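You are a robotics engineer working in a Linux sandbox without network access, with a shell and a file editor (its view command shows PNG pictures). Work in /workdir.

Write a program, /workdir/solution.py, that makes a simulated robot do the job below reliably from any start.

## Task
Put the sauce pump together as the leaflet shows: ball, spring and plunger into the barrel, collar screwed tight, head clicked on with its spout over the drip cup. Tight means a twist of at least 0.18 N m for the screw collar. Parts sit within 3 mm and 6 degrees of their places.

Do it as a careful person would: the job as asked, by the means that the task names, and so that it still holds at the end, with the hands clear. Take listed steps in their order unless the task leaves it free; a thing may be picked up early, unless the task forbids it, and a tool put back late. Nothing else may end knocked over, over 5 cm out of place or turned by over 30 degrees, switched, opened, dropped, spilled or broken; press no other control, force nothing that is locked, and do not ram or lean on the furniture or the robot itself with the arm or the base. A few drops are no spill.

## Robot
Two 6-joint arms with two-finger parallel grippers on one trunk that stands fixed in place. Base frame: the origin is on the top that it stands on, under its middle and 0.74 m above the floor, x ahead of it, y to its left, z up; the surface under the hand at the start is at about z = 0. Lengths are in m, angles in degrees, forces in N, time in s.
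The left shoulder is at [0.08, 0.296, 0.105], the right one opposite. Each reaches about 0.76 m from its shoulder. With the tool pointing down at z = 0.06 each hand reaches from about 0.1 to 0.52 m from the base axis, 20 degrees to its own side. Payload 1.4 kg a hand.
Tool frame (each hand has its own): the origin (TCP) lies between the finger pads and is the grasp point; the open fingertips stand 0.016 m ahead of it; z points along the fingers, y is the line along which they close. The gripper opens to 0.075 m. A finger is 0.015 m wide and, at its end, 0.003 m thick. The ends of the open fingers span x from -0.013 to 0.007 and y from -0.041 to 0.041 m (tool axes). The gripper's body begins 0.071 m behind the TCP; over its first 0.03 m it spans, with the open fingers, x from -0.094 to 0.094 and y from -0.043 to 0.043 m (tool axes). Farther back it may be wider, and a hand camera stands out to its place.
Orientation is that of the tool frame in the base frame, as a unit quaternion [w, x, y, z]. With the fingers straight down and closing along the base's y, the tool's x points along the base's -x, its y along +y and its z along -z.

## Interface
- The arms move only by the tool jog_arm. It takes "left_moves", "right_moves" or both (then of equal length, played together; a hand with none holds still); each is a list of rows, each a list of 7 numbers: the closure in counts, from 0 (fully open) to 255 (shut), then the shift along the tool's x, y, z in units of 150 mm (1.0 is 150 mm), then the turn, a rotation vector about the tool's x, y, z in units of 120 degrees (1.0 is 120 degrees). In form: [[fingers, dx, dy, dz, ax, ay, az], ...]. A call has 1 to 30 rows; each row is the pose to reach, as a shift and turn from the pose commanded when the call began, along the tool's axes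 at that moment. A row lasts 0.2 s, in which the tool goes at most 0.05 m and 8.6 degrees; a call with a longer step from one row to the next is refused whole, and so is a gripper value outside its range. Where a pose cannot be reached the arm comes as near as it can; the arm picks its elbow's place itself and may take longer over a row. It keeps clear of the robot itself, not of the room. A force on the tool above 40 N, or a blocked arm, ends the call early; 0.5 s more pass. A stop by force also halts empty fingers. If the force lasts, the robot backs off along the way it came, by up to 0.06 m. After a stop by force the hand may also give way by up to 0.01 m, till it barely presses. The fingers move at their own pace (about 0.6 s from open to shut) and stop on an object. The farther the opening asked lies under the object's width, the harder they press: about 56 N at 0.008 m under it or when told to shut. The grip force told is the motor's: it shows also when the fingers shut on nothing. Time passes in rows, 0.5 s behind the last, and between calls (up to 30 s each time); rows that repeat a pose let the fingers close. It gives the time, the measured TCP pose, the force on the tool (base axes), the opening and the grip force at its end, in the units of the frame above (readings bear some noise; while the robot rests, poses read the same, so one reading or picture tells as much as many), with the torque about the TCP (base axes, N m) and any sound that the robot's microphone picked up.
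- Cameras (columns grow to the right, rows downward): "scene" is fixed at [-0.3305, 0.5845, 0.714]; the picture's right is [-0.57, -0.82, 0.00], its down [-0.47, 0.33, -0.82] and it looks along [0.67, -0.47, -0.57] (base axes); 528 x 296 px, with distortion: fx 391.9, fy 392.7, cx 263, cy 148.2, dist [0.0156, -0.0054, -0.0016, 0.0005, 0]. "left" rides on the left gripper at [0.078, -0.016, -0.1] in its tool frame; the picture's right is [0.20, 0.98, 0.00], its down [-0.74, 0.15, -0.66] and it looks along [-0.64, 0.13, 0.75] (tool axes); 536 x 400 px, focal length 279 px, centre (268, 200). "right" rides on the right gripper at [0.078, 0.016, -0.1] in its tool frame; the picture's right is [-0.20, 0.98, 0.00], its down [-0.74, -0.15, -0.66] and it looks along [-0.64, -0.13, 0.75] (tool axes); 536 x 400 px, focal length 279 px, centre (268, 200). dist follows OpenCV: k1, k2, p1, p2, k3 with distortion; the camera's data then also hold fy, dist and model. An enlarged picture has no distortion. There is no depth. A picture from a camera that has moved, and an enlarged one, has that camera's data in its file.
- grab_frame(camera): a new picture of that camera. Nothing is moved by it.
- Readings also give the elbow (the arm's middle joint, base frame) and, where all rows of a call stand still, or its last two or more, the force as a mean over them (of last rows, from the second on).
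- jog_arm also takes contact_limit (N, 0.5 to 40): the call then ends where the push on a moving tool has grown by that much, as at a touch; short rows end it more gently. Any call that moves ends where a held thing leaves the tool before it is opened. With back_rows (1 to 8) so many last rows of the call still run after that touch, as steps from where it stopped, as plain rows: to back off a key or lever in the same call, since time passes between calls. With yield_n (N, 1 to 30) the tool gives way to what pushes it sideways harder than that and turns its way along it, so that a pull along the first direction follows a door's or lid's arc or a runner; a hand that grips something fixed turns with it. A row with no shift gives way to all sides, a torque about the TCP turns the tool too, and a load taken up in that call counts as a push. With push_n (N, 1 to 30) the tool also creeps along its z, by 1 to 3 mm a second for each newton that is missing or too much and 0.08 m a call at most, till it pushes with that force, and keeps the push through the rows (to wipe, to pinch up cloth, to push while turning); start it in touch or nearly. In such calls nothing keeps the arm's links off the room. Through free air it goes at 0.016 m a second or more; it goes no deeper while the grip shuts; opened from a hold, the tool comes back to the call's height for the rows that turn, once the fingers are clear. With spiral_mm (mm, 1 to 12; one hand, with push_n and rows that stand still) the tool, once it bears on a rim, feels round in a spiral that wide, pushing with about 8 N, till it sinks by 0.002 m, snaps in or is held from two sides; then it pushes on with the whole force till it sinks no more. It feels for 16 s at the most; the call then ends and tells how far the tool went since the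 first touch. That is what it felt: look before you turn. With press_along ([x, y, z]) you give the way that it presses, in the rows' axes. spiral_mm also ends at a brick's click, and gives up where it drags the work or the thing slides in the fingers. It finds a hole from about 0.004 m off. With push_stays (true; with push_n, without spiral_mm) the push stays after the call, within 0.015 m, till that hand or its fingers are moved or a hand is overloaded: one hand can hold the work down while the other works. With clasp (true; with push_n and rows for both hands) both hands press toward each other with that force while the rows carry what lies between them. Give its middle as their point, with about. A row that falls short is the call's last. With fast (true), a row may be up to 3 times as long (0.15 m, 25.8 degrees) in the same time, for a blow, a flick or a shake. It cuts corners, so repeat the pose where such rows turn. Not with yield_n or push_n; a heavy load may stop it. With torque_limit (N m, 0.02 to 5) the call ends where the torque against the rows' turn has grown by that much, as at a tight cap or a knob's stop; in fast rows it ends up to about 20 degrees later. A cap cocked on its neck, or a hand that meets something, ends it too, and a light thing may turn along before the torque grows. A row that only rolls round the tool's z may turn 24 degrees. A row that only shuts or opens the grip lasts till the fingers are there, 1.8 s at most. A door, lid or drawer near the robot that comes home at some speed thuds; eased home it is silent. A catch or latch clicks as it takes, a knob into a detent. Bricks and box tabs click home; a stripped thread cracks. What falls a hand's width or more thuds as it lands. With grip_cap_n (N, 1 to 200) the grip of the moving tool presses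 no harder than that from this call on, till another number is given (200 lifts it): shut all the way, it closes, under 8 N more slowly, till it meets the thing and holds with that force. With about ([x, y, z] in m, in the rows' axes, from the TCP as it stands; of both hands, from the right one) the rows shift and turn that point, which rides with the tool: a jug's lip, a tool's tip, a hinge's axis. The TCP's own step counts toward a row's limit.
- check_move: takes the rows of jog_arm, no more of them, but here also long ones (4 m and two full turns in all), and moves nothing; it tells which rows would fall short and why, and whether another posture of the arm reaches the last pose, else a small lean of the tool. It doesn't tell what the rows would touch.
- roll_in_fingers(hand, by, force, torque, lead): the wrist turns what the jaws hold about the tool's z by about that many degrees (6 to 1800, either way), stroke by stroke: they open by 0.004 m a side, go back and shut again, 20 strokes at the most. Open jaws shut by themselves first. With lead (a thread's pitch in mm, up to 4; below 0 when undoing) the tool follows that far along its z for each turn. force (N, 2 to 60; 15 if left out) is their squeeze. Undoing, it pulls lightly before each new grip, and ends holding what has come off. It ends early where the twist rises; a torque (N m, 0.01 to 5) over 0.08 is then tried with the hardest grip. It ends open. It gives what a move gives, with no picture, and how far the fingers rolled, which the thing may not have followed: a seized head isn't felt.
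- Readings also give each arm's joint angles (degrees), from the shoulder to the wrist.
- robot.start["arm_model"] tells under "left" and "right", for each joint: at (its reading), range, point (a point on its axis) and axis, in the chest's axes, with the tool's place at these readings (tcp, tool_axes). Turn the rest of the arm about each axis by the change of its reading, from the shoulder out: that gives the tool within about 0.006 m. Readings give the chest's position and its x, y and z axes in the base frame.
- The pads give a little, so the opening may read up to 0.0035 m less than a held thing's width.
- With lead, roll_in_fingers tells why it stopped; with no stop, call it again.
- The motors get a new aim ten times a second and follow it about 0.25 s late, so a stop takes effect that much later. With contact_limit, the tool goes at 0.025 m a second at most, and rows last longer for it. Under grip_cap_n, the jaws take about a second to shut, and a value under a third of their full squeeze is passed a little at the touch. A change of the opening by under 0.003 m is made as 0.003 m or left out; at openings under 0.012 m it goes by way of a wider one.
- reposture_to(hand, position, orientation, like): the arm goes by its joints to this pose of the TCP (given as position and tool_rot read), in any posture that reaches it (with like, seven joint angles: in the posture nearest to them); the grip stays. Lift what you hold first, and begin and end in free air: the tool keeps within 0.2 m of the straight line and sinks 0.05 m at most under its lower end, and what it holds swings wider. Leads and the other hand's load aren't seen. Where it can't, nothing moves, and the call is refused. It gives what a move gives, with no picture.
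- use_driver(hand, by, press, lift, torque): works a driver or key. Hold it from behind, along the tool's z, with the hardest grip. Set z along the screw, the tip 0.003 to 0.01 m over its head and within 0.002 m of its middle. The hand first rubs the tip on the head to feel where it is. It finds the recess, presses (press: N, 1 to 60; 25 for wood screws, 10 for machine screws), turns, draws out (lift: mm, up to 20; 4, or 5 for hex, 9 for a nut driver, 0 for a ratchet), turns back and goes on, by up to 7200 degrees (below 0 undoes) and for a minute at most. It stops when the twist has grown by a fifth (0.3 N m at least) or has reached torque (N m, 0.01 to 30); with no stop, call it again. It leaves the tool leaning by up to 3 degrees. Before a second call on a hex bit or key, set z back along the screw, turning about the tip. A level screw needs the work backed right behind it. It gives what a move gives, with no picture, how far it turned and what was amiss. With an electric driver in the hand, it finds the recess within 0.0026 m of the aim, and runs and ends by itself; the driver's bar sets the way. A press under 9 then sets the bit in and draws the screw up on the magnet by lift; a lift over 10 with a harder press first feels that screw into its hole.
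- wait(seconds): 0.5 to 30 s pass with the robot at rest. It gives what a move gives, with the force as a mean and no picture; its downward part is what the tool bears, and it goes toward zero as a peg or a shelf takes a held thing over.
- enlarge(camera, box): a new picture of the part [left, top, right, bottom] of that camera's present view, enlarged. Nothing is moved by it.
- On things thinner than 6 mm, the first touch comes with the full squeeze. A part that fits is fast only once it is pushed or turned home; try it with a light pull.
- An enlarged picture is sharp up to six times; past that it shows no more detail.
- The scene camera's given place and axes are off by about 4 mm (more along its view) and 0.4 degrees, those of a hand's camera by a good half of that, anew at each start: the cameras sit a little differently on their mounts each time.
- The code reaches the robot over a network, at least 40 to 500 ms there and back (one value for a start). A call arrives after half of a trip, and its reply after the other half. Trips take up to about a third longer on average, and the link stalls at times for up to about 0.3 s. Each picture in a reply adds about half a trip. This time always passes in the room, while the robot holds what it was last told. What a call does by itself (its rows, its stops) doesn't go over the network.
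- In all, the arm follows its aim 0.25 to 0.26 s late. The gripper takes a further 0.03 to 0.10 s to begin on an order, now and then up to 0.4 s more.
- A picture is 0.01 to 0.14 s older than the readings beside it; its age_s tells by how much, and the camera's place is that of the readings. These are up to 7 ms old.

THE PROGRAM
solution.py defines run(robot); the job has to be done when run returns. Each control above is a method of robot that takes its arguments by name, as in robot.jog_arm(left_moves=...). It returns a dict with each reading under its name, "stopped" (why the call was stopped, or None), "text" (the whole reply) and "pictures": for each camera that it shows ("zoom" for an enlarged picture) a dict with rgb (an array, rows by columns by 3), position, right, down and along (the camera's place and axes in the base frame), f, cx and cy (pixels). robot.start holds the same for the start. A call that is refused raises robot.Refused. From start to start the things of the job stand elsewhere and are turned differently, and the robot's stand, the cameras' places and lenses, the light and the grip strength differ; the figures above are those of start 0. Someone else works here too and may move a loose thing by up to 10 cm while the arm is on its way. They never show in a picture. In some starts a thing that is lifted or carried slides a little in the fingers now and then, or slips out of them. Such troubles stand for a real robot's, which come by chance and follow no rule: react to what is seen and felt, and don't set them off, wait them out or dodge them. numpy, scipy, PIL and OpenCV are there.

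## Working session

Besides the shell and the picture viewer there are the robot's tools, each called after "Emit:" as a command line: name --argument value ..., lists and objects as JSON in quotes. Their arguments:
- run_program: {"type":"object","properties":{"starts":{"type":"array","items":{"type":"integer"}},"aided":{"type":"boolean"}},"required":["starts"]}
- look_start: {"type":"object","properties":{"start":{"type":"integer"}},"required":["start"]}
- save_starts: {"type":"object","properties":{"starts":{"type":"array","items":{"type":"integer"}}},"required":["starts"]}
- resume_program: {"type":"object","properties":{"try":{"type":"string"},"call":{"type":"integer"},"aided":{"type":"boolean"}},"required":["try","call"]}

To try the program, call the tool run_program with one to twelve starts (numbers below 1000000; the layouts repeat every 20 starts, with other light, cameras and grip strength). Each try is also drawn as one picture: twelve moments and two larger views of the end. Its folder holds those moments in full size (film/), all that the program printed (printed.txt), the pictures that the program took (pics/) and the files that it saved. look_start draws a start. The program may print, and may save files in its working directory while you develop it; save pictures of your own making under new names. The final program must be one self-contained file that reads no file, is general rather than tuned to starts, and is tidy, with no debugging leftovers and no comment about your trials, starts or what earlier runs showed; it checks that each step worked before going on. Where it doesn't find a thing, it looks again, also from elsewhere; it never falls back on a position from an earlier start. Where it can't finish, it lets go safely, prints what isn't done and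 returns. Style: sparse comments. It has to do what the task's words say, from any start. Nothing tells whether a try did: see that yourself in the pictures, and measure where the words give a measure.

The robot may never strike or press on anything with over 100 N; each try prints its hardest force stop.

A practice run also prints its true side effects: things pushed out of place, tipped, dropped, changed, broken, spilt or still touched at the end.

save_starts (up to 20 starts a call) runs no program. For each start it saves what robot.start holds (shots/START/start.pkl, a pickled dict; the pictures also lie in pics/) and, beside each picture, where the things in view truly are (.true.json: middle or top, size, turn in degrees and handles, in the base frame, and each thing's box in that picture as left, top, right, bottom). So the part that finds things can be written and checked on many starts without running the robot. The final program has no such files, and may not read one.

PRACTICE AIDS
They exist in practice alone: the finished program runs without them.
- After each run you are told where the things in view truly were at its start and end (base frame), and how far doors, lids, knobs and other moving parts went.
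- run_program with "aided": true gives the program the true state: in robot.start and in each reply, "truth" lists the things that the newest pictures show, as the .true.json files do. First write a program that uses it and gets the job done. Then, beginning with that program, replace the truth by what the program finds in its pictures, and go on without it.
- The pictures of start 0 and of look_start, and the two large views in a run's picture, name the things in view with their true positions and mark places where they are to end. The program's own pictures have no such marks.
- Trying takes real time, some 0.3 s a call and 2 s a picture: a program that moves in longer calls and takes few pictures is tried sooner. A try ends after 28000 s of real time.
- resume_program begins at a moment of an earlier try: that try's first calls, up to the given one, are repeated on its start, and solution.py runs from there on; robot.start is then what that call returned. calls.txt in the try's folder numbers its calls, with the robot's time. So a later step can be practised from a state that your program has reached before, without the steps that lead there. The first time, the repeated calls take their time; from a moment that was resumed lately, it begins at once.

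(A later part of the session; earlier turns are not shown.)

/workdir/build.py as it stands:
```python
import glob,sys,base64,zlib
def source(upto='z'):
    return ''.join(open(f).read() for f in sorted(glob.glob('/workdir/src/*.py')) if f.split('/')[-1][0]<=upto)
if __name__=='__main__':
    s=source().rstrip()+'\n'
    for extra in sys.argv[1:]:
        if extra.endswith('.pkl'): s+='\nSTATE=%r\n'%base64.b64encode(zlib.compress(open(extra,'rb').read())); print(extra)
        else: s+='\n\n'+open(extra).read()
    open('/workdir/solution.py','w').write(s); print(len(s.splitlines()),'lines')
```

```bash
cd /workdir && wc -l src/*.py x_dev.py x2.py build.py && cat src/a_geom.py src/b_shapes.py
```

```text
   181 src/a_geom.py
   277 src/b_shapes.py
   261 src/c_vision.py
   106 src/d_model.py
   292 src/e_scene.py
    87 src/f_arm.py
   168 src/g_plan.py
   193 src/h_bench.py
   233 src/i_job.py
   232 src/j_run.py
    81 x_dev.py
    29 x2.py
     9 build.py
  2149 total
"""Puts the sauce pump together, guided by the two hand cameras.

Edge models of the parts are fitted to the pictures; the same fit calibrates the arms.
Lengths are in metres and angles in radians, except that shapes are drawn up in millimetres.
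"""
import copy
import itertools
from collections import defaultdict
from functools import lru_cache, partial

import cv2
import numpy as np
from numpy.linalg import inv, norm
from scipy.spatial import ConvexHull
from scipy.spatial.transform import Rotation

MM = 0.001
DEG = np.pi / 180
UP = np.array([0.0, 0.0, 1.0])


class Setback(Exception):
    """A step that did not work out."""


# ---------------------------------------------------------------- geometry

def unit(v):
    return v / (norm(v, axis=-1, keepdims=True) + 1e-12)


def rot(vector):
    return Rotation.from_rotvec(np.array(vector, float)).as_matrix()


def rx(a):
    c, s = np.cos(a), np.sin(a)
    return np.array([[1, 0, 0], [0, c, -s], [0, s, c]])


def ry(a):
    c, s = np.cos(a), np.sin(a)
    return np.array([[c, 0, s], [0, 1, 0], [-s, 0, c]])


def rz(a):
    c, s = np.cos(a), np.sin(a)
    return np.array([[c, -s, 0], [s, c, 0], [0, 0, 1]])


def pose(R=np.eye(3), p=(0, 0, 0)):
    T = np.zeros(np.shape(R)[:-2] + (4, 4))
    T[..., :3, :3], T[..., :3, 3], T[..., 3, 3] = R, p, 1
    return T


def shift(*p):
    return pose(p=p)


def apply(T, points):
    return np.asarray(points) @ T[:3, :3].T + T[:3, 3]


def twisted(T, step):
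    """T shifted by step[:3] and turned about its own origin by step[3:], both in base axes."""
    return pose(rot(step[..., 3:]) @ T[..., :3, :3], T[..., :3, 3] + step[..., :3])


def between(A, B):
    """The step for which twisted(A, step) is B."""
    return np.r_[B[:3, 3] - A[:3, 3], Rotation.from_matrix(B[:3, :3] @ A[:3, :3].T).as_rotvec()]


def about(point, R):
    return pose(R, point - R @ point)


def spread(level, height, tilt, yaw):
    """Standard deviations of a step, from millimetres and degrees."""
    return np.array([level * MM, level * MM, height * MM, tilt * DEG, tilt * DEG, yaw * DEG])


def swing(a, b):
    """The smallest rotation that takes direction a to direction b."""
    axis = np.cross(a, b)
    return rot(unit(axis) * np.arctan2(norm(axis), np.dot(a, b)))


def lean(T):
    return np.arccos(np.clip(T[2, 2], -1, 1))


def heading(v):
    return np.arctan2(v[1], v[0])


def wrap(angle, period=2 * np.pi):
    return (angle + period / 2) % period - period / 2


def raised(T, height):
    return shift(0, 0, height) @ T


def turned_like(T, other, period=0):
    """T turned about its own axis, by whole periods if any, so as to be most like the other pose."""
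    M = T[:3, :3].T @ other[:3, :3]
    angle = np.arctan2(M[1, 0] - M[0, 1], M[0, 0] + M[1, 1])
    return T @ pose(rz(angle - wrap(angle, period) if period else angle))


def line(A, B, length=0.02, angle=6 * DEG):
    step = between(A, B)
    n = int(max(1, np.ceil(norm(step[:3]) / length), np.ceil(norm(step[3:]) / angle)))
    return [twisted(A, step * i / n) for i in range(1, n + 1)]


# ---------------------------------------------------------------- kinematics

SIDE = {"left": 1, "right": -1}
SHOULDER = {hand: np.array([0.06, 0.3 * side, 0.105]) for hand, side in SIDE.items()}
LOWEST = np.array([-148, -88, -55, -88, -88, -118]) * DEG
HIGHEST = np.array([173, 118, 85, 88, 88, 118]) * DEG
LINKS = [(rz, 2, (0, 0, 0)), (ry, 1, (0.02, 0, 0)), (ry, 1, (0, 0, 0.264)),
         (ry, 1, (0.245, 0, 0.06)), (rz, 2, (0.074, 0, 0)), (rx, 0, (0, 0, 0))]
MASSES = [(0, (0, 0, 0)), (1.4, (0, 0, 0.13)), (1.0, (0.12, 0, 0.05)),
          (0.45, (0.06, 0, 0)), (0.4, (0.03, 0, 0)), (0.7, (0.08, 0, 0))]
TOOL = pose(ry(90 * DEG), (0.1663, 0, -0.044))


def frames(hand, q):
    """The frames of the six links and of the tool."""
    T, found = pose(p=SHOULDER[hand]), []
    for (turn, _, offset), angle in zip(LINKS, q):
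        T = T @ pose(turn(angle), offset)
        found.append(T)
    return found + [T @ TOOL]


def forward(hand, q):
    return frames(hand, q)[-1]


def joints_for(hand, T):
    """The joint angles that reach the tool pose T, or None."""
    R = T[:3, :3] @ TOOL[:3, :3].T
    wrist = T[:3, 3] - R @ TOOL[:3, 3] - SHOULDER[hand]
    M = rz(-heading(wrist)) @ R
    pitch = np.arctan2(-M[2, 0], M[0, 0])
    out = np.hypot(*wrist[:2]) - 0.02 - 0.074 * np.cos(pitch)
    up = wrist[2] + 0.074 * np.sin(pitch)
    a, b, d = 0.264, np.hypot(0.245, 0.06), np.hypot(out, up)
    if not a - b < d < a + b:
        return None
    shoulder = np.arctan2(out, up) - np.arccos((a * a + d * d - b * b) / (2 * a * d))
    elbow = np.pi - np.arccos((a * a + b * b - d * d) / (2 * a * b)) - np.arctan2(0.245, 0.06)
    return np.array([heading(wrist), shoulder, elbow, pitch - shoulder - elbow,
                     np.arcsin(np.clip(M[1, 0], -1, 1)), np.arctan2(-M[1, 2], M[1, 1])])


def joint_room(q):
    return -1 if q is None else min((q - LOWEST).min(), (HIGHEST - q).min())


def jacobian(links, point):
    """The step of a point on the hand for a turn of each joint."""
    axes = np.array([T[:3, axis] for T, (_, axis, _) in zip(links, LINKS)])
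    return np.r_[np.cross(axes, point - np.array(links)[:6, :3, 3]).T, axes.T]


def gravity_torques(links):
    return sum(9.81 * mass * jacobian(links, apply(links[i], centre))[2] * (np.arange(6) <= i)
               for i, (mass, centre) in enumerate(MASSES))


def pointing(azimuth, tilt):
    """Fingers down, then swung by tilt toward the azimuth; they close level."""
    return rz(azimuth) @ ry(np.pi - tilt)


# ---------------------------------------------------------------- shapes

class Solid:
    """A convex body."""

    def __init__(self, corners, opaque):
        hull = ConvexHull(corners)
        self.corners, self.faces, self.opaque = corners[hull.vertices], corners[hull.simplices], opaque
        self.planes = np.unique(hull.equations.round(6), axis=0)
        self.middle = (corners.min(0) + corners.max(0)) / 2
        self.radius = norm(corners - self.middle, axis=1).max()

    def distance(self, points):
        return (points @ self.planes[:, :3].T + self.planes[:, 3]).max(1)

    def hides(self, eye, rays, margin):
        slope = rays @ self.planes[:, :3].T + 1e-12
        t = (margin - self.planes[:, :3] @ eye - self.planes[:, 3]) / slope
        return np.where(slope < 0, t, 0).max(1, initial=0) < np.where(slope > 0, t, 1).min(1, initial=1)

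    def surface(self, spacing):
        points = [self.corners]
        for face in self.faces:
            n = int(norm(face - np.roll(face, 1, 0), axis=1).max() / spacing * 2) + 1
            points.append(np.array([(i, j, n - i - j) for i in range(n + 1) for j in range(n + 1 - i)]) @ face / n)
        points = np.vstack(points)
        _, first = np.unique((points / spacing).round(), axis=0, return_index=True)
        return points[first]


def circle(radius, z, count=24, at=(0, 0)):
    a = np.arange(count) * 2 * np.pi / count
    return np.c_[at[0] + radius * np.cos(a), at[1] + radius * np.sin(a), np.full(count, z)]


class Shape:
    """Edges to look for, coloured spots and convex solids.

    An edge sample holds a point, a direction, a radius (for the outline of something round)
    and whether it can be expected to show from any side.
    """
    SPACING = 1.0

    def __init__(self, colour=None):
        self.edges, self.solids, self.colour = np.zeros((0, 8)), [], colour
        self.spots = np.zeros((0, 3))

    def curve(self, points, radius=0, plain=True):
        points = np.array(points, float)
        run = np.r_[0, np.cumsum(norm(np.diff(points, axis=0), axis=1))]
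        at = np.linspace(0, run[-1], int(run[-1] / self.SPACING) + 2)
        points = np.stack([np.interp(at, run, c) for c in points.T], 1) * MM
        for r in {radius, -radius}:
            tail = np.tile([r * MM, plain], (len(at) - 1, 1))
            samples = np.c_[(points[1:] + points[:-1]) / 2, unit(np.diff(points, axis=0)), tail]
            self.edges = np.vstack([self.edges, samples])
        return self

    def loop(self, points, plain=True):
        return self.curve([*points, points[0]], 0, plain)

    def ring(self, radius, z, at=(0, 0), plain=True):
        return self.loop(circle(radius, z, 96, at), plain)

    def rectangle(self, x, y, z, plain=True):
        return self.loop([(x[0], y[0], z), (x[1], y[0], z), (x[1], y[1], z), (x[0], y[1], z)], plain)

    def solid(self, corners, opaque=True):
        self.solids.append(Solid(np.array(corners, float) * MM, opaque))
        return self

    def block(self, x, y, z, opaque=True):
        return self.solid(list(itertools.product(x, y, z)), opaque)

    def bar(self, a, b, radius, opaque=True, sides=24):
        rim = circle(radius, 0, sides) @ swing(UP, unit(np.subtract(b, a) + 1e-6)).T
        return self.solid(np.vstack([rim + a, rim + b]), opaque)

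    def box(self, x, y, z):
        for corner in itertools.product(x, y):
            self.curve([(*corner, z[0]), (*corner, z[1])], plain=False)
        return self.rectangle(x, y, z[1]).rectangle(x, y, z[0], plain=False).block(x, y, z)

    def rod(self, a, b, radius, opaque=True):
        return self.curve([a, b], radius).bar(a, b, radius, opaque)

    def drum(self, radius, z, at=(0, 0), bevel=0, opaque=True):
        self.curve([(*at, z[0]), (*at, z[1] - bevel)], radius).ring(radius, z[0], at, plain=False)
        for drop in (0, bevel) if bevel > 2 else (bevel / 3,):
            self.ring(radius - bevel + drop, z[1] - drop, at)
        levels = [(radius, z[0]), (radius, z[1] - bevel), (radius - bevel, z[1])]
        return self.solid(np.vstack([circle(r, h, at=at) for r, h in levels]), opaque)

    def paint(self, points):
        self.spots = np.vstack([self.spots, np.array(points) * MM])
        return self

    def finish(self, spacing=4):
        self.edges = self.edges[np.argsort(np.arange(len(self.edges)) * 0.618034 % 1)]
        self.plain = self.edges[self.edges[:, 7] > 0].astype(np.float32)
        self.corners = np.vstack([s.corners for s in self.solids])
        self.skin = np.vstack([s.surface(spacing * MM) for s in self.solids])
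        self.middle = (self.corners.min(0) + self.corners.max(0)) / 2
        self.radius = norm(self.corners - self.middle, axis=1).max()
        return self


def board_shape():
    grid = list(itertools.product((-75, -25, 25, 75), (-105, -35, 35, 105), (9,)))
    return Shape("wood").box((-85, 85), (-115, 115), (0, 9)).paint(grid)


def jar_shape():
    half = (-55.5, 55.5)
    jar = Shape("dark").box((-61.7, 61.7), (-137.4, 61.1), (0, 11.7)).ring(23, 11.7, (0, -101.3))
    jar.rectangle(half, half, 108).rectangle(half, half, 100, plain=False).block(half, half, (11.7, 108), False)
    return jar.paint(list(itertools.product((-50, 0, 50), (-128, -70, -30, 40), (11.7,))))


def lid_shape():
    lid = Shape("dark").box((-56.8, 56.8), (-56.8, 56.8), (8, 11.9)).block((-50, 50), (-50, 50), (0, 8))
    lid.rectangle((-50, 50), (-50, 50), 0, plain=False).drum(20.9, (12, 34), bevel=1.4).ring(17, 34)
    return lid.paint(list(itertools.product((-48, -20, 20, 48), (-48, -20, 20, 48), (12,))))


def barrel_shape():
    barrel = Shape("clear").rod((0, 0, 3), (0, 0, 105), 15, opaque=False).bar((0, 0, 0), (0, 0, 3), 13, opaque=False)
    barrel.ring(13, 0, plain=False).drum(19.3, (105, 119), bevel=1).ring(13.5, 119)
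    return barrel.paint([(0, 0, z) for z in range(8, 100, 8)])


def spring_shape():
    height = np.linspace(2.5, 57.5, 400)
    angle = 2 * np.pi * (height - 30) / 6.05
    spring = Shape("busy").curve(np.c_[10 * np.cos(angle), 10 * np.sin(angle), height], 0.85)
    for z in (0.9, 59.1):
        spring.curve(circle(10, z, 48)[np.arange(49) % 48], 0.85)
    spring.bar((0, 0, 0), (0, 0, 60), 11, opaque=False)
    return spring.paint([(0, 0, z) for z in range(4, 60, 4)])


def ball_shape():
    ball = Shape()
    for a in np.arange(12) * 15 * DEG:
        for axis in np.eye(3):
            d = rot(axis * a) @ np.roll(axis, 1) * 0.1
            ball.curve([(0, 0, 7) - d, (0, 0, 7) + d], 7)
    return ball.solid(np.vstack([circle(6.9 * np.sin(a), 7 + 6.9 * np.cos(a), 12) for a in np.arange(7) * 30 * DEG]))


def head_shape():
    head = Shape("orange").drum(15.7, (0, 17.5)).drum(18.9, (17.5, 27.4), bevel=2.1)
    head.rod((0, -19, 19.3), (0, -92, 18.8), 4.5).rod((0, -102, 12), (0, -102, 3), 4.5)
    return head.bar((0, -92, 18.8), (0, -102, 12), 4.5).paint(np.vstack([circle(13, 27, 10), circle(4, 27, 3)]))


def cup_shape():
    cup = Shape().drum(22, (1.6, 9.7)).drum(25.6, (13.3, 30.5)).ring(24.5, 30.5, plain=False)
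    return cup.solid(np.vstack([circle(22, 9.7), circle(25.6, 13.3)])).solid(np.vstack([circle(20.4, 0), circle(22, 1.6)]))


def leaflet_shape():
    face = [(-210, 0, 0), (210, 0, 0), (210, 134, 265), (-210, 134, 265)]
    spots = [(x, z * 134 / 265, z) for x in (-203, 203) for z in range(10, 260, 30)] + [(x, 3, 6) for x in range(-180, 200, 30)]
    return Shape("paper").loop(face).solid(face + [(-210, 193, 0), (210, 193, 0)]).paint(spots)


@lru_cache(None)
def shape_of(name):
    return {
        "left board": lambda: board_shape().box((-75, 75), (35.5, 85.5), (9, 39))
        .ring(16, 39, (42, 60.5)).ring(12.4, 39, (-42, 60.5)),
        "right board": lambda: board_shape().box((-11.8, 11.8), (68.2, 91.8), (9, 21.3))
        .drum(7, (9, 31), (-48, 80), bevel=2),
        "leaflet": leaflet_shape,
        "jar": jar_shape,
        "lid": lid_shape,
        "barrel": barrel_shape,
        "ball": ball_shape,
        "spring": spring_shape,
        "plunger": lambda: Shape("blue").drum(9.5, (0, 21)).drum(11.3, (2, 7.7)).drum(11.3, (21.2, 29.2))
        .drum(6, (29, 99)).drum(4.5, (99, 113), bevel=2).paint(circle(9, 29, 8)),
        "collar": lambda: Shape("teal").drum(25.8, (0, 36), bevel=2.8).ring(6.7, 36).paint(circle(17, 36, 12)),
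        "ring": lambda: Shape("red").drum(12.9, (0, 12)).ring(6.5, 12).paint(circle(10, 12, 12)),
        "head": head_shape,
        "cup": cup_shape,
    }[name]().finish(10 if name in ("left board", "right board", "leaflet", "jar") else 4)


# The camera's side of a finger and its slanted far side; y counts outward from the pad.
FINGER_EDGE = np.array([(7.7, 22.7, -53.2), (7.9, 6.3, -14.4), (7.8, 1.4, 12.9)])
FINGER_BACK = np.array([(2.5, -0.4, 13.8), (-3.3, -0.7, 12.5), (-15.8, -0.7, -1.5),
                        (-30, 0, -17.7), (-47.5, 1, -37.7)])


@lru_cache(None)
def finger_shape(side):
    tip = [(7, 0, 16), (7, 3, 16), (-4, 0, 16), (-4, 3, 16), (-14, 0, 3), (-14, 3, 3),
           (8, 0, -14), (8, 6.5, -14), (-27, 0, -14), (-27, 5, -14)]
    root = tip[6:] + [(8, 0, -60), (8, 23, -60), (8, 23, -53), (-68, 0, -60), (-68, 14, -60), (-30, 23, -60)]
    flip = np.array([1, side, 1])
    finger = Shape().solid(tip * flip).solid(root * flip).curve(FINGER_EDGE * flip).curve(FINGER_BACK * flip)
    if side < 0:
        finger.block((-30, 8), (-26, 37), (-69, -60)).block((-94, -30), (-26, 0), (-69, -60))
    else:
        finger.block((-30, 8), (0, 26), (-69, -60)).block((-94, -30), (-37, 26), (-69, -60))
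    return finger.finish(5)


@lru_cache(None)
def palm_shape(side):
    palm = Shape().block((-94, 8), (-45, 45), (-100, -69)).bar((-44, 0, -100), (-44, 0, -166), 33, sides=12)
    camera = np.array(list(itertools.product((-18, 18), (-18, 18), (-26, 2)))) @ ry(-41 * DEG).T
    palm.solid(camera + (78.4, -16.2 * side, -100.5), opaque=False)
    return palm.bar((-14, 0, -128), (80, -16 * side, -122), 14, opaque=False, sides=8).finish(10)


@lru_cache(None)
def link_shape(index):
    bars = {0: [((0, 0, -105), (0, 0, 35), 56)],
            1: [((0, 0, 0), (0, 0, 264), 32), ((0, -42, 264), (0, 42, 264), 36)],
            2: [((0, 0, 0), (45, 0, 60), 32), ((45, 0, 60), (245, 0, 60), 28), ((245, -42, 60), (245, 42, 60), 34)],
            3: [((0, 0, 0), (74, 0, 0), 34), ((74, 0, -35), (74, 0, 75), 34)],
            "mast": [((-10, 0, 0), (-10, 0, 60), 48), ((-10, 0, 60), (-60, 0, 600), 25)]}[index]
    link = Shape()
    for a, b, radius in bars:
        link.bar(a, b, radius, sides=10)
    return link.finish(20)


def hand_bodies(hand, tool, width):
    fingers = [(finger_shape(side), tool @ shift(0, side * width / 2, 0)) for side in (1, -1)]
    return fingers + [(palm_shape(SIDE[hand]), tool)]


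def link_bodies(links):
    return [(link_shape(i), T) for i, T in enumerate(links[:4])]


def skin_of(bodies):
    return np.vstack([apply(T, shape.skin) for shape, T in bodies])


def hidden(eye, points, bodies, margin):
    """Which of the points lie behind one of the (shape, pose) bodies."""
    result = np.zeros(len(points), bool)
    for shape, T in bodies:
        back = inv(T)
        origin = apply(back, eye)
        rays = (points - eye) @ T[:3, :3]
        lengths = norm(rays, axis=1) + 1e-9
        for solid in shape.solids:
            if solid.opaque:
                offset = solid.middle - origin
                along = np.clip(rays @ offset / lengths, 0, lengths)
                near = offset @ offset - 2 * along * (rays @ offset) / lengths + along ** 2 < (solid.radius + 0.003) ** 2
                near &= ~result
                result[near] = solid.hides(origin, rays[near], margin)
    return result


def gap(points, bodies, far=0.03):
    """The least distance from the points to the bodies, up to far."""
    least = far
    low, high = points.min(0), points.max(0)
    for shape, T in bodies:
        middle = apply(T, shape.middle)
        if norm(np.maximum(0, np.maximum(low - middle, middle - high))) < shape.radius + least:
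            local = (points - T[:3, 3]) @ T[:3, :3]
            squares = (local * local).sum(1)
            for solid in shape.solids:
                near = squares - 2 * local @ solid.middle < (solid.radius + far) ** 2 - solid.middle @ solid.middle
                if near.any():
                    least = min(least, solid.distance(local[near]).min())
    return least
```

```bash
cd /workdir && cat src/f_arm.py src/g_plan.py
```

```text
# ---------------------------------------------------------------- moving an arm

WIDEST = 0.075
STEERING = np.array([0.7, 0.7, 0.6, 0.35, 0.35, 0.35])


class Arm(ArmModel):
    """Moves one soft arm by joint steps, making up for the friction in its joints."""
    PLAY = np.array([0.2, 0.55, 0.55, 0.5, 0.2, 0.25]) * DEG
    STIFFNESS = np.array([80, 80, 80, 10, 10, 10.0])

    def __init__(self, robot, hand):
        super().__init__(hand, robot.start)
        self.robot, self.opening = robot, WIDEST
        self.aim, self.trim = self.q.copy(), np.zeros(6)
        self.held, self.grip = None, None

    def send(self, aims, **options):
        """Plays the commanded joint angles as rows."""
        closure = float(np.clip(255 * (1 - self.opening / WIDEST), 0, 255))
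        poses, last = [], forward(self.hand, self.aim)
        for q in aims:
            poses += line(poses[-1] if poses else last, forward(self.hand, q), 0.045, 8 * DEG)
        for first in range(0, len(poses), 30):
            steps = [between(np.eye(4), inv(last) @ T) for T in poses[first:first + 30]]
            rows = [[closure, *(step / np.repeat([0.15, 120 * DEG], 3)).tolist()] for step in steps]
            self.reply = self.robot.jog_arm(**{self.hand + "_moves": rows}, **options)
            self.read(self.reply)
            last = poses[first + len(rows) - 1]
            if self.reply["stopped"]:
                self.aim, self.trim = self.q.copy(), np.zeros(6)
                raise Setback(f"the {self.hand} arm was stopped: {self.reply['stopped']}")
        self.aim = aims[-1]

    def follow(self, path):
        """Goes through the joint angles in free air, leading each joint by its play."""
        if any(q is None for q in path):
            raise Setback(f"the {self.hand} arm cannot reach")
        aims, previous = [], self.q
        for q in path:
            self.trim = np.clip(self.trim + 3 * (q - previous), -self.PLAY, self.PLAY)
            aims.append(q + self.trim)
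            previous = q
        self.send(aims)
        self.trim = np.clip(self.aim - self.q, -self.PLAY, self.PLAY)
        self.aim = self.q + self.trim

    def path_to(self, T, length=0.008):
        """Joint angles along the straight line to the true pose T."""
        self.refresh()
        path = [self.joints(P) for P in line(self.tool(), T, length, 4 * DEG)]
        if min(joint_room(q) for q in path) < 0:
            raise Setback(f"the {self.hand} arm cannot reach")
        return path

    def slide(self, T, length=0.008):
        self.follow(self.path_to(T, length))

    def step(self, T, point=(0, 0, 0), gains=STEERING):
        """One short step of a steady motion. Returns what the point misses by, which also trims the next step."""
        self.send([self.path_to(T)[-1] + self.trim])
        tool = self.tool()
        miss = np.r_[apply(T, point) - apply(tool, point), between(tool, T)[3:]]
        self.trim += np.linalg.solve(jacobian(self.frames(self.q), apply(tool, point)), gains * miss)
        return miss[:3]

    def ease(self, T):
        """Slides toward T as far as the arm reaches."""
        self.refresh()
        path = list(itertools.takewhile(lambda q: joint_room(q) > 0, map(self.joints, line(self.tool(), T, 0.008))))
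        if path:
            self.follow(path)

    def pressing(self, q, force, point):
        """The command under which the point of the hand presses straight down with this force at q."""
        links = self.frames(q)
        return q - force * jacobian(links, apply(links[-1], point))[2] / self.STIFFNESS

    def relax(self):
        self.trim = np.zeros(6)
        self.send([self.q.copy()] * 2)

    def fingers(self, opening, force=None):
        self.opening = min(opening, WIDEST)
        self.send([self.aim] * 2, **({"grip_cap_n": force} if force else {}))


# ---------------------------------------------------------------- planning

class Room:
    """How much room an arm has among the things."""

    def __init__(self, arm, loose, close, other_arm, floor):
        """The fingers are meant to come near the close bodies and the table."""
        self.arm, self.loose, self.close, self.other_arm, self.floor = arm, loose, close, other_arm, floor
        self.loose += [(link_shape(0), pose(p=SHOULDER[hand])) for hand in SIDE] + [(link_shape("mast"), np.eye(4))]

    def beside(self, shape, T):
        """The room that is left with one more close body."""
        room = copy.copy(self)
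        room.close = self.close + [(shape, T)]
        return room

    def clearance(self, q, width, load=None):
        links = self.arm.frames(q)
        hand = hand_bodies(self.arm.hand, links[-1], width)
        fingers = skin_of(hand[:2])
        tips = (fingers - links[-1][:3, 3]) @ links[-1][:3, 2] > -0.02
        bulk = np.vstack([fingers[~tips], skin_of(hand[2:] + link_bodies(links)[2:])])
        fingers = fingers[tips]
        if load:
            fingers = np.vstack([fingers, apply(links[-1] @ load[1], load[0].skin)])
        near = min(gap(fingers, self.close), fingers[:, 2].min() - self.floor) + 6 * MM * bool(self.close)
        apart = gap(np.vstack([fingers, bulk]), self.other_arm, 0.045) - 0.015
        return min(near, apart, gap(fingers, self.loose), gap(bulk, self.loose + self.close), bulk[:, 2].min() - self.floor)


def route(room, start, goal, width, load, rng):
    """Corners of a clear path in joint space."""
    arm = room.arm
    ends = [(arm.frames(q)[-1][:3, 3], room.clearance(q, width, load) - 1 * MM) for q in (start, goal)]
    weights = np.array([0.4, 0.4, 0.35, 0.25, 0.2, 0.12])

    def spare(q):
        place = arm.frames(q)[-1][:3, 3]
        need = min(0.016, *(least + 0.15 * norm(place - end) for end, least in ends))
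        return room.clearance(q, width, load) - need

    def clear(a, b):
        length, gone = abs(b - a) @ weights + 1e-9, 0
        while gone < length:
            left = spare(b + (a - b) * gone / length)
            if left < 0:
                return False
            gone += left + 0.008
        return True

    def sample():
        q = start + (goal - start) * rng.uniform(-0.1, 1.1) + rng.normal(size=6) * np.array([15, 20, 20, 25, 12, 20]) * DEG
        return np.clip(q, LOWEST + 5 * DEG, HIGHEST - 5 * DEG)

    trees = [[[start]], [[goal]]]
    for attempt in range(400):
        own, other = trees[attempt % 2], trees[1 - attempt % 2]
        target = sample() if attempt else start
        branch = min(own, key=lambda b: abs(b[-1] - target) @ weights)
        target = branch[-1] + (target - branch[-1]) * min(1, 0.12 / (abs(target - branch[-1]) @ weights + 1e-9))
        if not clear(branch[-1], target):
            continue
        own.append(branch + [target])
        meeting = min(other, key=lambda b: abs(b[-1] - target) @ weights)
        if clear(target, meeting[-1]):
            path = (own[-1] + meeting[::-1])[::-1 if attempt % 2 else 1]
            corners = [path.pop(0)]
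            while path:
                far = next(i for i in reversed(range(len(path))) if i == 0 or clear(corners[-1], path[i]))
                corners.append(path[far])
                del path[:far + 1]
            return corners
    raise Setback(f"no clear way for the {arm.hand} arm")


class Handling:
    """How a part is held: its width, the heights on its axis that may lie at the pad's point, and the squeeze."""

    def __init__(self, width, heights, squeeze, pad=(-2, 0, 8), copies=24, length=None, spare=(22, 12)):
        self.width, self.heights, self.pad, self.spare = (np.array(v) * MM for v in (width, heights, pad, spare))
        self.squeeze, self.copies, self.period = squeeze, copies, 2 * np.pi / copies * (copies < 24)
        self.flips = [np.eye(4)] + ([pose(rx(np.pi), (0, 0, length * MM))] if length else [])

    def grasp(self, azimuth, tilt, height):
        return pose(pointing(azimuth, tilt), (0, 0, height)) @ pose(p=-self.pad)


HANDLING = {
    "lid": Handling(41, [26], 40, copies=4),
    "barrel": Handling(39, [115], 30),
    "ball": Handling(14, [7], 15, pad=(2.5, 0, 12.3), spare=(7,)),
    "spring": Handling(22, [48, 40], 12, length=60),
    "plunger": Handling(12, [70, 85], 25),
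    "collar": Handling(52, [26, 30], 40),
    "ring": Handling(26, [10], 15, pad=(0, 0, 10), length=12),
    "head": Handling(38, [21], 50, copies=1),
    "cup": Handling(52, [21], 12),
}
TILTS = np.array([5, 12, 20, 26, 32, 38, 45, 52, 60, 70, 80, 90, 98]) * DEG
STANDOFF = 0.035


def rate(room, stops):
    """The cost of going through the stops (tool pose, opening, load), or None if it cannot be done."""
    path = [room.arm.joints(T) for T, _, _ in stops]
    spare = min(joint_room(q) for q in path)
    if spare < 2.5 * DEG:
        return None
    clearance = 0.014
    for q, (_, width, load) in zip(path, stops):
        clearance = min(clearance, room.clearance(q, width, load))
        if clearance < 3.5 * MM:
            return None
    return 3 * DEG / min(spare, 15 * DEG) + 5 * MM / clearance + 0.3 * abs(path[0][4]) + 0.15 * abs(path[0][5])


class Move:
    """A way to take a part from where it is to a goal."""

    def __init__(self, cost, arm, start, take, goal, put, opening):
        self.cost, self.arm, self.opening = cost, arm, opening
        self.start, self.take, self.goal, self.put = start, take, goal, put


def ways_to_take(arm, name, start, tilt, height, room, lift):
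    """Maps the step of the azimuth to the cost and the opening."""
    handling, found = HANDLING[name], {}
    for k in range(24):
        tool = start @ handling.grasp(k * 15 * DEG, tilt, height)
        for extra in handling.spare:
            opening = min(handling.width + extra, WIDEST)
            stops = [(raised(tool, h), width, None) for h in (0, STANDOFF / 2) for width in (opening, handling.width)]
            cost = rate(room, stops + [(raised(tool, lift), opening, None)])
            if cost is not None:
                found[k] = cost + 8 * MM / extra, opening
                break
    return found


def ways_to_put(arm, name, goal, tilt, height, room, travel, steps):
    handling, found = HANDLING[name], {}
    for k in steps:
        tool = goal @ handling.grasp(k * 15 * DEG, tilt, height)
        stops = [(tool, handling.width + 0.01, None)] + [(raised(tool, h * travel), handling.width, None) for h in (0.5, 1)]
        cost = rate(room, stops)
        if cost is not None:
            found[k] = cost
    return found


def plan_move(arm, name, start, goal, room, lift, travel):
    """The cheapest grasp that serves at both ends, or None."""
    handling, best = HANDLING[name], None
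    stride, taking = 24 // handling.copies, room.beside(shape_of(name), start)
    for tilt, height, flip in itertools.product(TILTS, handling.heights, handling.flips):
        toll = 0.8 * tilt + 0.2 * (height != handling.heights[0])
        if best and toll + 1.4 > best.cost:
            break
        takes = ways_to_take(arm, name, start @ flip, tilt, height, taking, lift)
        steps = {(k + turn) % 24 for k in takes for turn in range(0, 24, stride)}
        puts = ways_to_put(arm, name, goal, tilt, height, room, travel, steps)
        for (k, (cost, opening)), (j, more) in itertools.product(takes.items(), puts.items()):
            if (j - k) % stride == 0 and (not best or cost + more + toll < best.cost):
                grasps = [handling.grasp(i * 15 * DEG, tilt, height) for i in (k, j)]
                best = Move(cost + more + toll, arm, start @ flip, grasps[0], goal, grasps[1], opening)
    return best
```

```bash
cd /workdir && cat src/h_bench.py
```

```text
# ---------------------------------------------------------------- looking and getting about

# Bearing toward the middle, reach, height, twist and tilt of a hand.
PARKED = (-8, 0.19, 0.2, 0, 20)
SURVEY = [(-10, 0.25, 0.19, -40, 10), (10, 0.17, 0.18, -40, 10), (32, 0.17, 0.17, 0, 3), (60, 0.17, 0.18, -40, 10),
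          (68, 0.17, 0.17, 0, 3), (55, 0.25, 0.23, -35, 32), (50, 0.31, 0.19, 15, 10), (25, 0.3, 0.19, 0, 10),
          (20, 0.24, 0.23, 40, 32)]


TALLEST = {"barrel": 0.125, "plunger": 0.125, "spring": 0.07, "jar": 0.125}
HIDDEN = ("ball", "spring")
SEEN, SURE = 0.5, 0.6


def station(hand, bearing, reach, height, twist, tilt):
    bearing, twist = -SIDE[hand] * bearing * DEG, -SIDE[hand] * twist * DEG
    place = SHOULDER[hand] * [1, 1, 0] + rz(bearing) @ (reach, 0, height)
    return joints_for(hand, pose(pointing(bearing + twist, tilt * DEG), place))


def joint_steps(corners, step=4 * DEG):
    return [q for a, b in zip(corners, corners[1:]) for q in np.linspace(a, b, int(abs(b - a).max() / step) + 2)[1:]]


class Bench:
    """Both arms among the things."""

    def __init__(self, robot):
        self.robot, self.scene = robot, Scene()
        self.arms = [Arm(robot, hand) for hand in SIDE]
        self.built, self.lost = ["jar"], {}

    def other(self, arm):
        return self.arms[1 - self.arms.index(arm)]

    def points(self, name, low=-1, high=1):
        """Points on a thing, between two heights of its own."""
        skin = shape_of(name).skin
        return apply(self.scene.poses[name], skin[(skin[:, 2] >= low) & (skin[:, 2] <= high)])

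    def landmarks(self):
        pump = [] if "jar" in self.lost else self.built
        return [name for name in (*BOARDS, *pump) if name in self.scene.poses and name not in HIDDEN]

    def shoot(self, arm, *regions):
        """Takes a picture, and an enlargement of each set of points."""
        shot = Shot(arm, self.other(arm), self.robot.grab_frame(camera=arm.hand)["pictures"][arm.hand])
        wide = shot.images[0]
        for points in regions:
            pixels = wide.project(points[wide.contains(points)])
            if len(pixels):
                size = wide.size * np.clip(((np.ptp(pixels, axis=0) + 24) / wide.size).max(), 1 / 6, 1)
                corner = np.clip((pixels.min(0) + pixels.max(0) - size) / 2, 0, wide.size - size)
                if size[0] < 0.7 * wide.size[0]:
                    reply = self.robot.enlarge(camera=arm.hand, box=[int(v) for v in (*corner, *(corner + size))])
                    shot.images.append(Image(shot, reply["pictures"]["zoom"]))
        self.scene.register(shot, self.landmarks())
        return shot

    def room(self, arm, close=(), without=(), alone=False):
        without = (*without, arm.held)
        near = [(shape_of(name), T) for name, T in self.scene.poses.items() if name in close and name not in without]
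        floor = 0 if close else max((TALLEST.get(name, 0.04) for name in self.lost), default=0)
        return Room(arm, self.scene.bodies(*close, *without), near, [] if alone else self.other(arm).bodies(), floor)

    def travel(self, arm, q, close=()):
        if q is None:
            raise Setback(f"the {arm.hand} arm cannot reach")
        arm.refresh()
        load = arm.held and (shape_of(arm.held), arm.grip)
        if abs(q - arm.q).max() > 1.5 * DEG:
            corners = route(self.room(arm, close), arm.q, q, arm.width, load, self.scene.rng)
            arm.follow(joint_steps(corners, 3 * DEG if load else 4.5 * DEG))

    def park(self, arm):
        self.travel(arm, station(arm.hand, *PARKED))
        if not arm.held and arm.opening < WIDEST:
            arm.fingers(WIDEST)

    def survey(self):
        """Pictures of the whole bench, from high above the things."""
        shots = []
        for arm in self.arms:
            arm.follow(joint_steps([arm.q, joints_for(arm.hand, pose(pointing(0, 13 * DEG), (*arm.reading[:2, 3], 0.19)))]))
        for arm in self.arms:
            for place in SURVEY:
                arm.follow(joint_steps([arm.q, station(arm.hand, *place)]))
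                shots.append(self.shoot(arm))
            arm.follow(joint_steps([arm.q, station(arm.hand, *PARKED)]))
        return shots

    def viewpoint(self, arm, points, subjects, dip, unlike=()):
        """Joint angles from which the camera sees the points well, and not along the given directions."""
        middle = (points.min(0) + points.max(0)) / 2
        bearing, options = heading(middle - SHOULDER[arm.hand]), []
        points = points[::1 + len(points) // 60]
        screens = self.scene.bodies(*subjects) + self.other(arm).bodies()
        for turn, down, distance, aside in itertools.product(
                np.arange(-45, 46, 15) * DEG, np.arange(10, 80, 13) * DEG,
                (0.17, 0.2, 0.24, 0.28, 0.33, 0.4), np.array([-24, -12, 5]) * DEG):
            view = rz(bearing + turn) @ ry(down)[:, 0]
            R = pointing(bearing + turn - SIDE[arm.hand] * 8 * DEG, 49 * DEG - down - aside)
            tool = pose(R, middle - distance * view - R @ arm.mount[:3, 3])
            q = arm.joints(tool)
            if joint_room(q) > 4 * DEG:
                camera = tool @ arm.mount
                local = apply(inv(camera), points)
                unseen = (abs(local[:, :2]) > local[:, 2:] * (0.9, 0.66)).any(1)
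                unseen |= hidden(camera[:3, 3], points, screens + hand_bodies(arm.hand, tool, arm.width), 3 * MM)
                alike = max(((view @ direction) ** 2 for direction in unlike), default=0)
                options.append((distance / 0.1 + abs(down - dip) + 0.3 * abs(turn) + 3 * unseen.mean() + 1.5 * alike, q))
        room = self.room(arm)
        options.sort(key=lambda option: option[0])
        return next((q for _, q in options if room.clearance(q, arm.width) > 0.018), None)

    def look(self, points, subjects=(), dip=50 * DEG):
        """Shots of the points from two sides."""
        middle, shots, views = points.mean(0), [], []
        near, far = sorted(self.arms, key=lambda arm: norm(SHOULDER[arm.hand] - middle))
        for arm in (near, far, near):
            if len(shots) < 2 and (arm is near or norm(SHOULDER[arm.hand] - middle) < 0.48):
                self.park(self.other(arm))
                q = self.viewpoint(arm, points, subjects, dip, views)
                if q is not None:
                    self.travel(arm, q)
                    shots.append(self.shoot(arm, points))
                    views.append(unit(middle - shots[-1].camera[:3, 3]))
        if shots:
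            self.scene.adjust(shots, {}, (2, 1.5, 1), self.landmarks())
        return shots

    def lose(self, name):
        self.lost[name] = self.scene.poses.pop(name, self.lost.get(name))

    def confirm(self, name, T, shots):
        """Looks closely at a likely place of a lost thing; tells whether it is there."""
        scene, doubt, middle = self.scene, LOOSE if name in PARTS else FLAT, apply(T, shape_of(name).middle)
        close = self.look(apply(T, shape_of(name).skin), self.built)
        if close:
            scene.poses[name] = scene.search(close, name, middle[:2] + [[-0.035], [0.035]], [T], 4)[0]
            scene.refit(close, name, Doubt(spread(1.5, 1, 2, 2), 90 if name == "spring" else 0.01))
            scene.adjust(close, {name: doubt}, (1.5, 1, 0.7, 0.5))
            if scene.share(name) > SURE and scene.support[name][1] > 40:
                del self.lost[name]
                return True
            del scene.poses[name]
        scene.refuted[name].append(middle)
        shots += close
        return False

    def locate(self, name, shots, area, hints=(), tries=3):
        """Finds a lost thing in the shots; tells whether it did."""
        tried = []
        for T in self.scene.search(shots, name, area, hints, 12):
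            middle = apply(T, shape_of(name).middle)
            if len(tried) < tries and all(norm(middle - other) > 0.025 for other in tried):
                if self.confirm(name, T, shots):
                    return True
                tried.append(middle)
        return False

    def find(self, name, hints=()):
        """Looks for a lost thing, first round the place where it was and then all over the bench."""
        shots = []
        for area in (area_round(self.lost[name], 0.14), BENCH, BENCH):
            counts = np.ceil((area[1] - area[0]) / 0.29).astype(int)
            for cell in itertools.product(*map(range, counts)):
                spot = area[0] + (area[1] - area[0]) * (np.add(cell, 0.5) + self.scene.rng.uniform(-0.15, 0.15, 2)) / counts
                shots += self.look(np.vstack([circle(0.12, 0.02, at=spot), circle(0.06, 0.02, at=spot)]), dip=62 * DEG)
            if shots and self.locate(name, shots, area, hints):
                return
        raise Setback(f"the {name} is nowhere to be seen")

    def take_stock(self):
        """Surveys the bench, calibrates the arms and finds the parts."""
        scene, shots = self.scene, self.survey()
        scene.calibrate(shots)
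        areas = {name: np.clip(BENCH, (0, -0.03), 1) if name in ("lid", "barrel", "plunger") else np.clip(BENCH, -1, (1, 0.15))
                 for name in PARTS}
        for name in ("lid", "plunger", "collar", "head", "ring", "cup"):
            scene.poses[name] = scene.search(shots, name, areas[name], count=5)[0]
        scene.adjust(shots, {name: LOOSE if name in PARTS else FLAT for name in scene.poses if name != "leaflet"},
                     (2, 1.5, 1, 1), learn=True)
        scene.adjust(shots, {"leaflet": FLAT}, (4, 3, 2))
        for name in PARTS:
            if name not in scene.poses or scene.share(name) < SEEN:
                self.lost[name] = scene.poses.pop(name, pose(p=(*areas[name].mean(0), 0)))
        for name in sorted(self.lost, key=lambda name: -TALLEST.get(name, 0)):
            for shot in shots:
                shot.images[0].ignore(scene.bodies(*["leaflet"] * (name == "barrel")))
            self.locate(name, shots, areas[name], tries=5)
```

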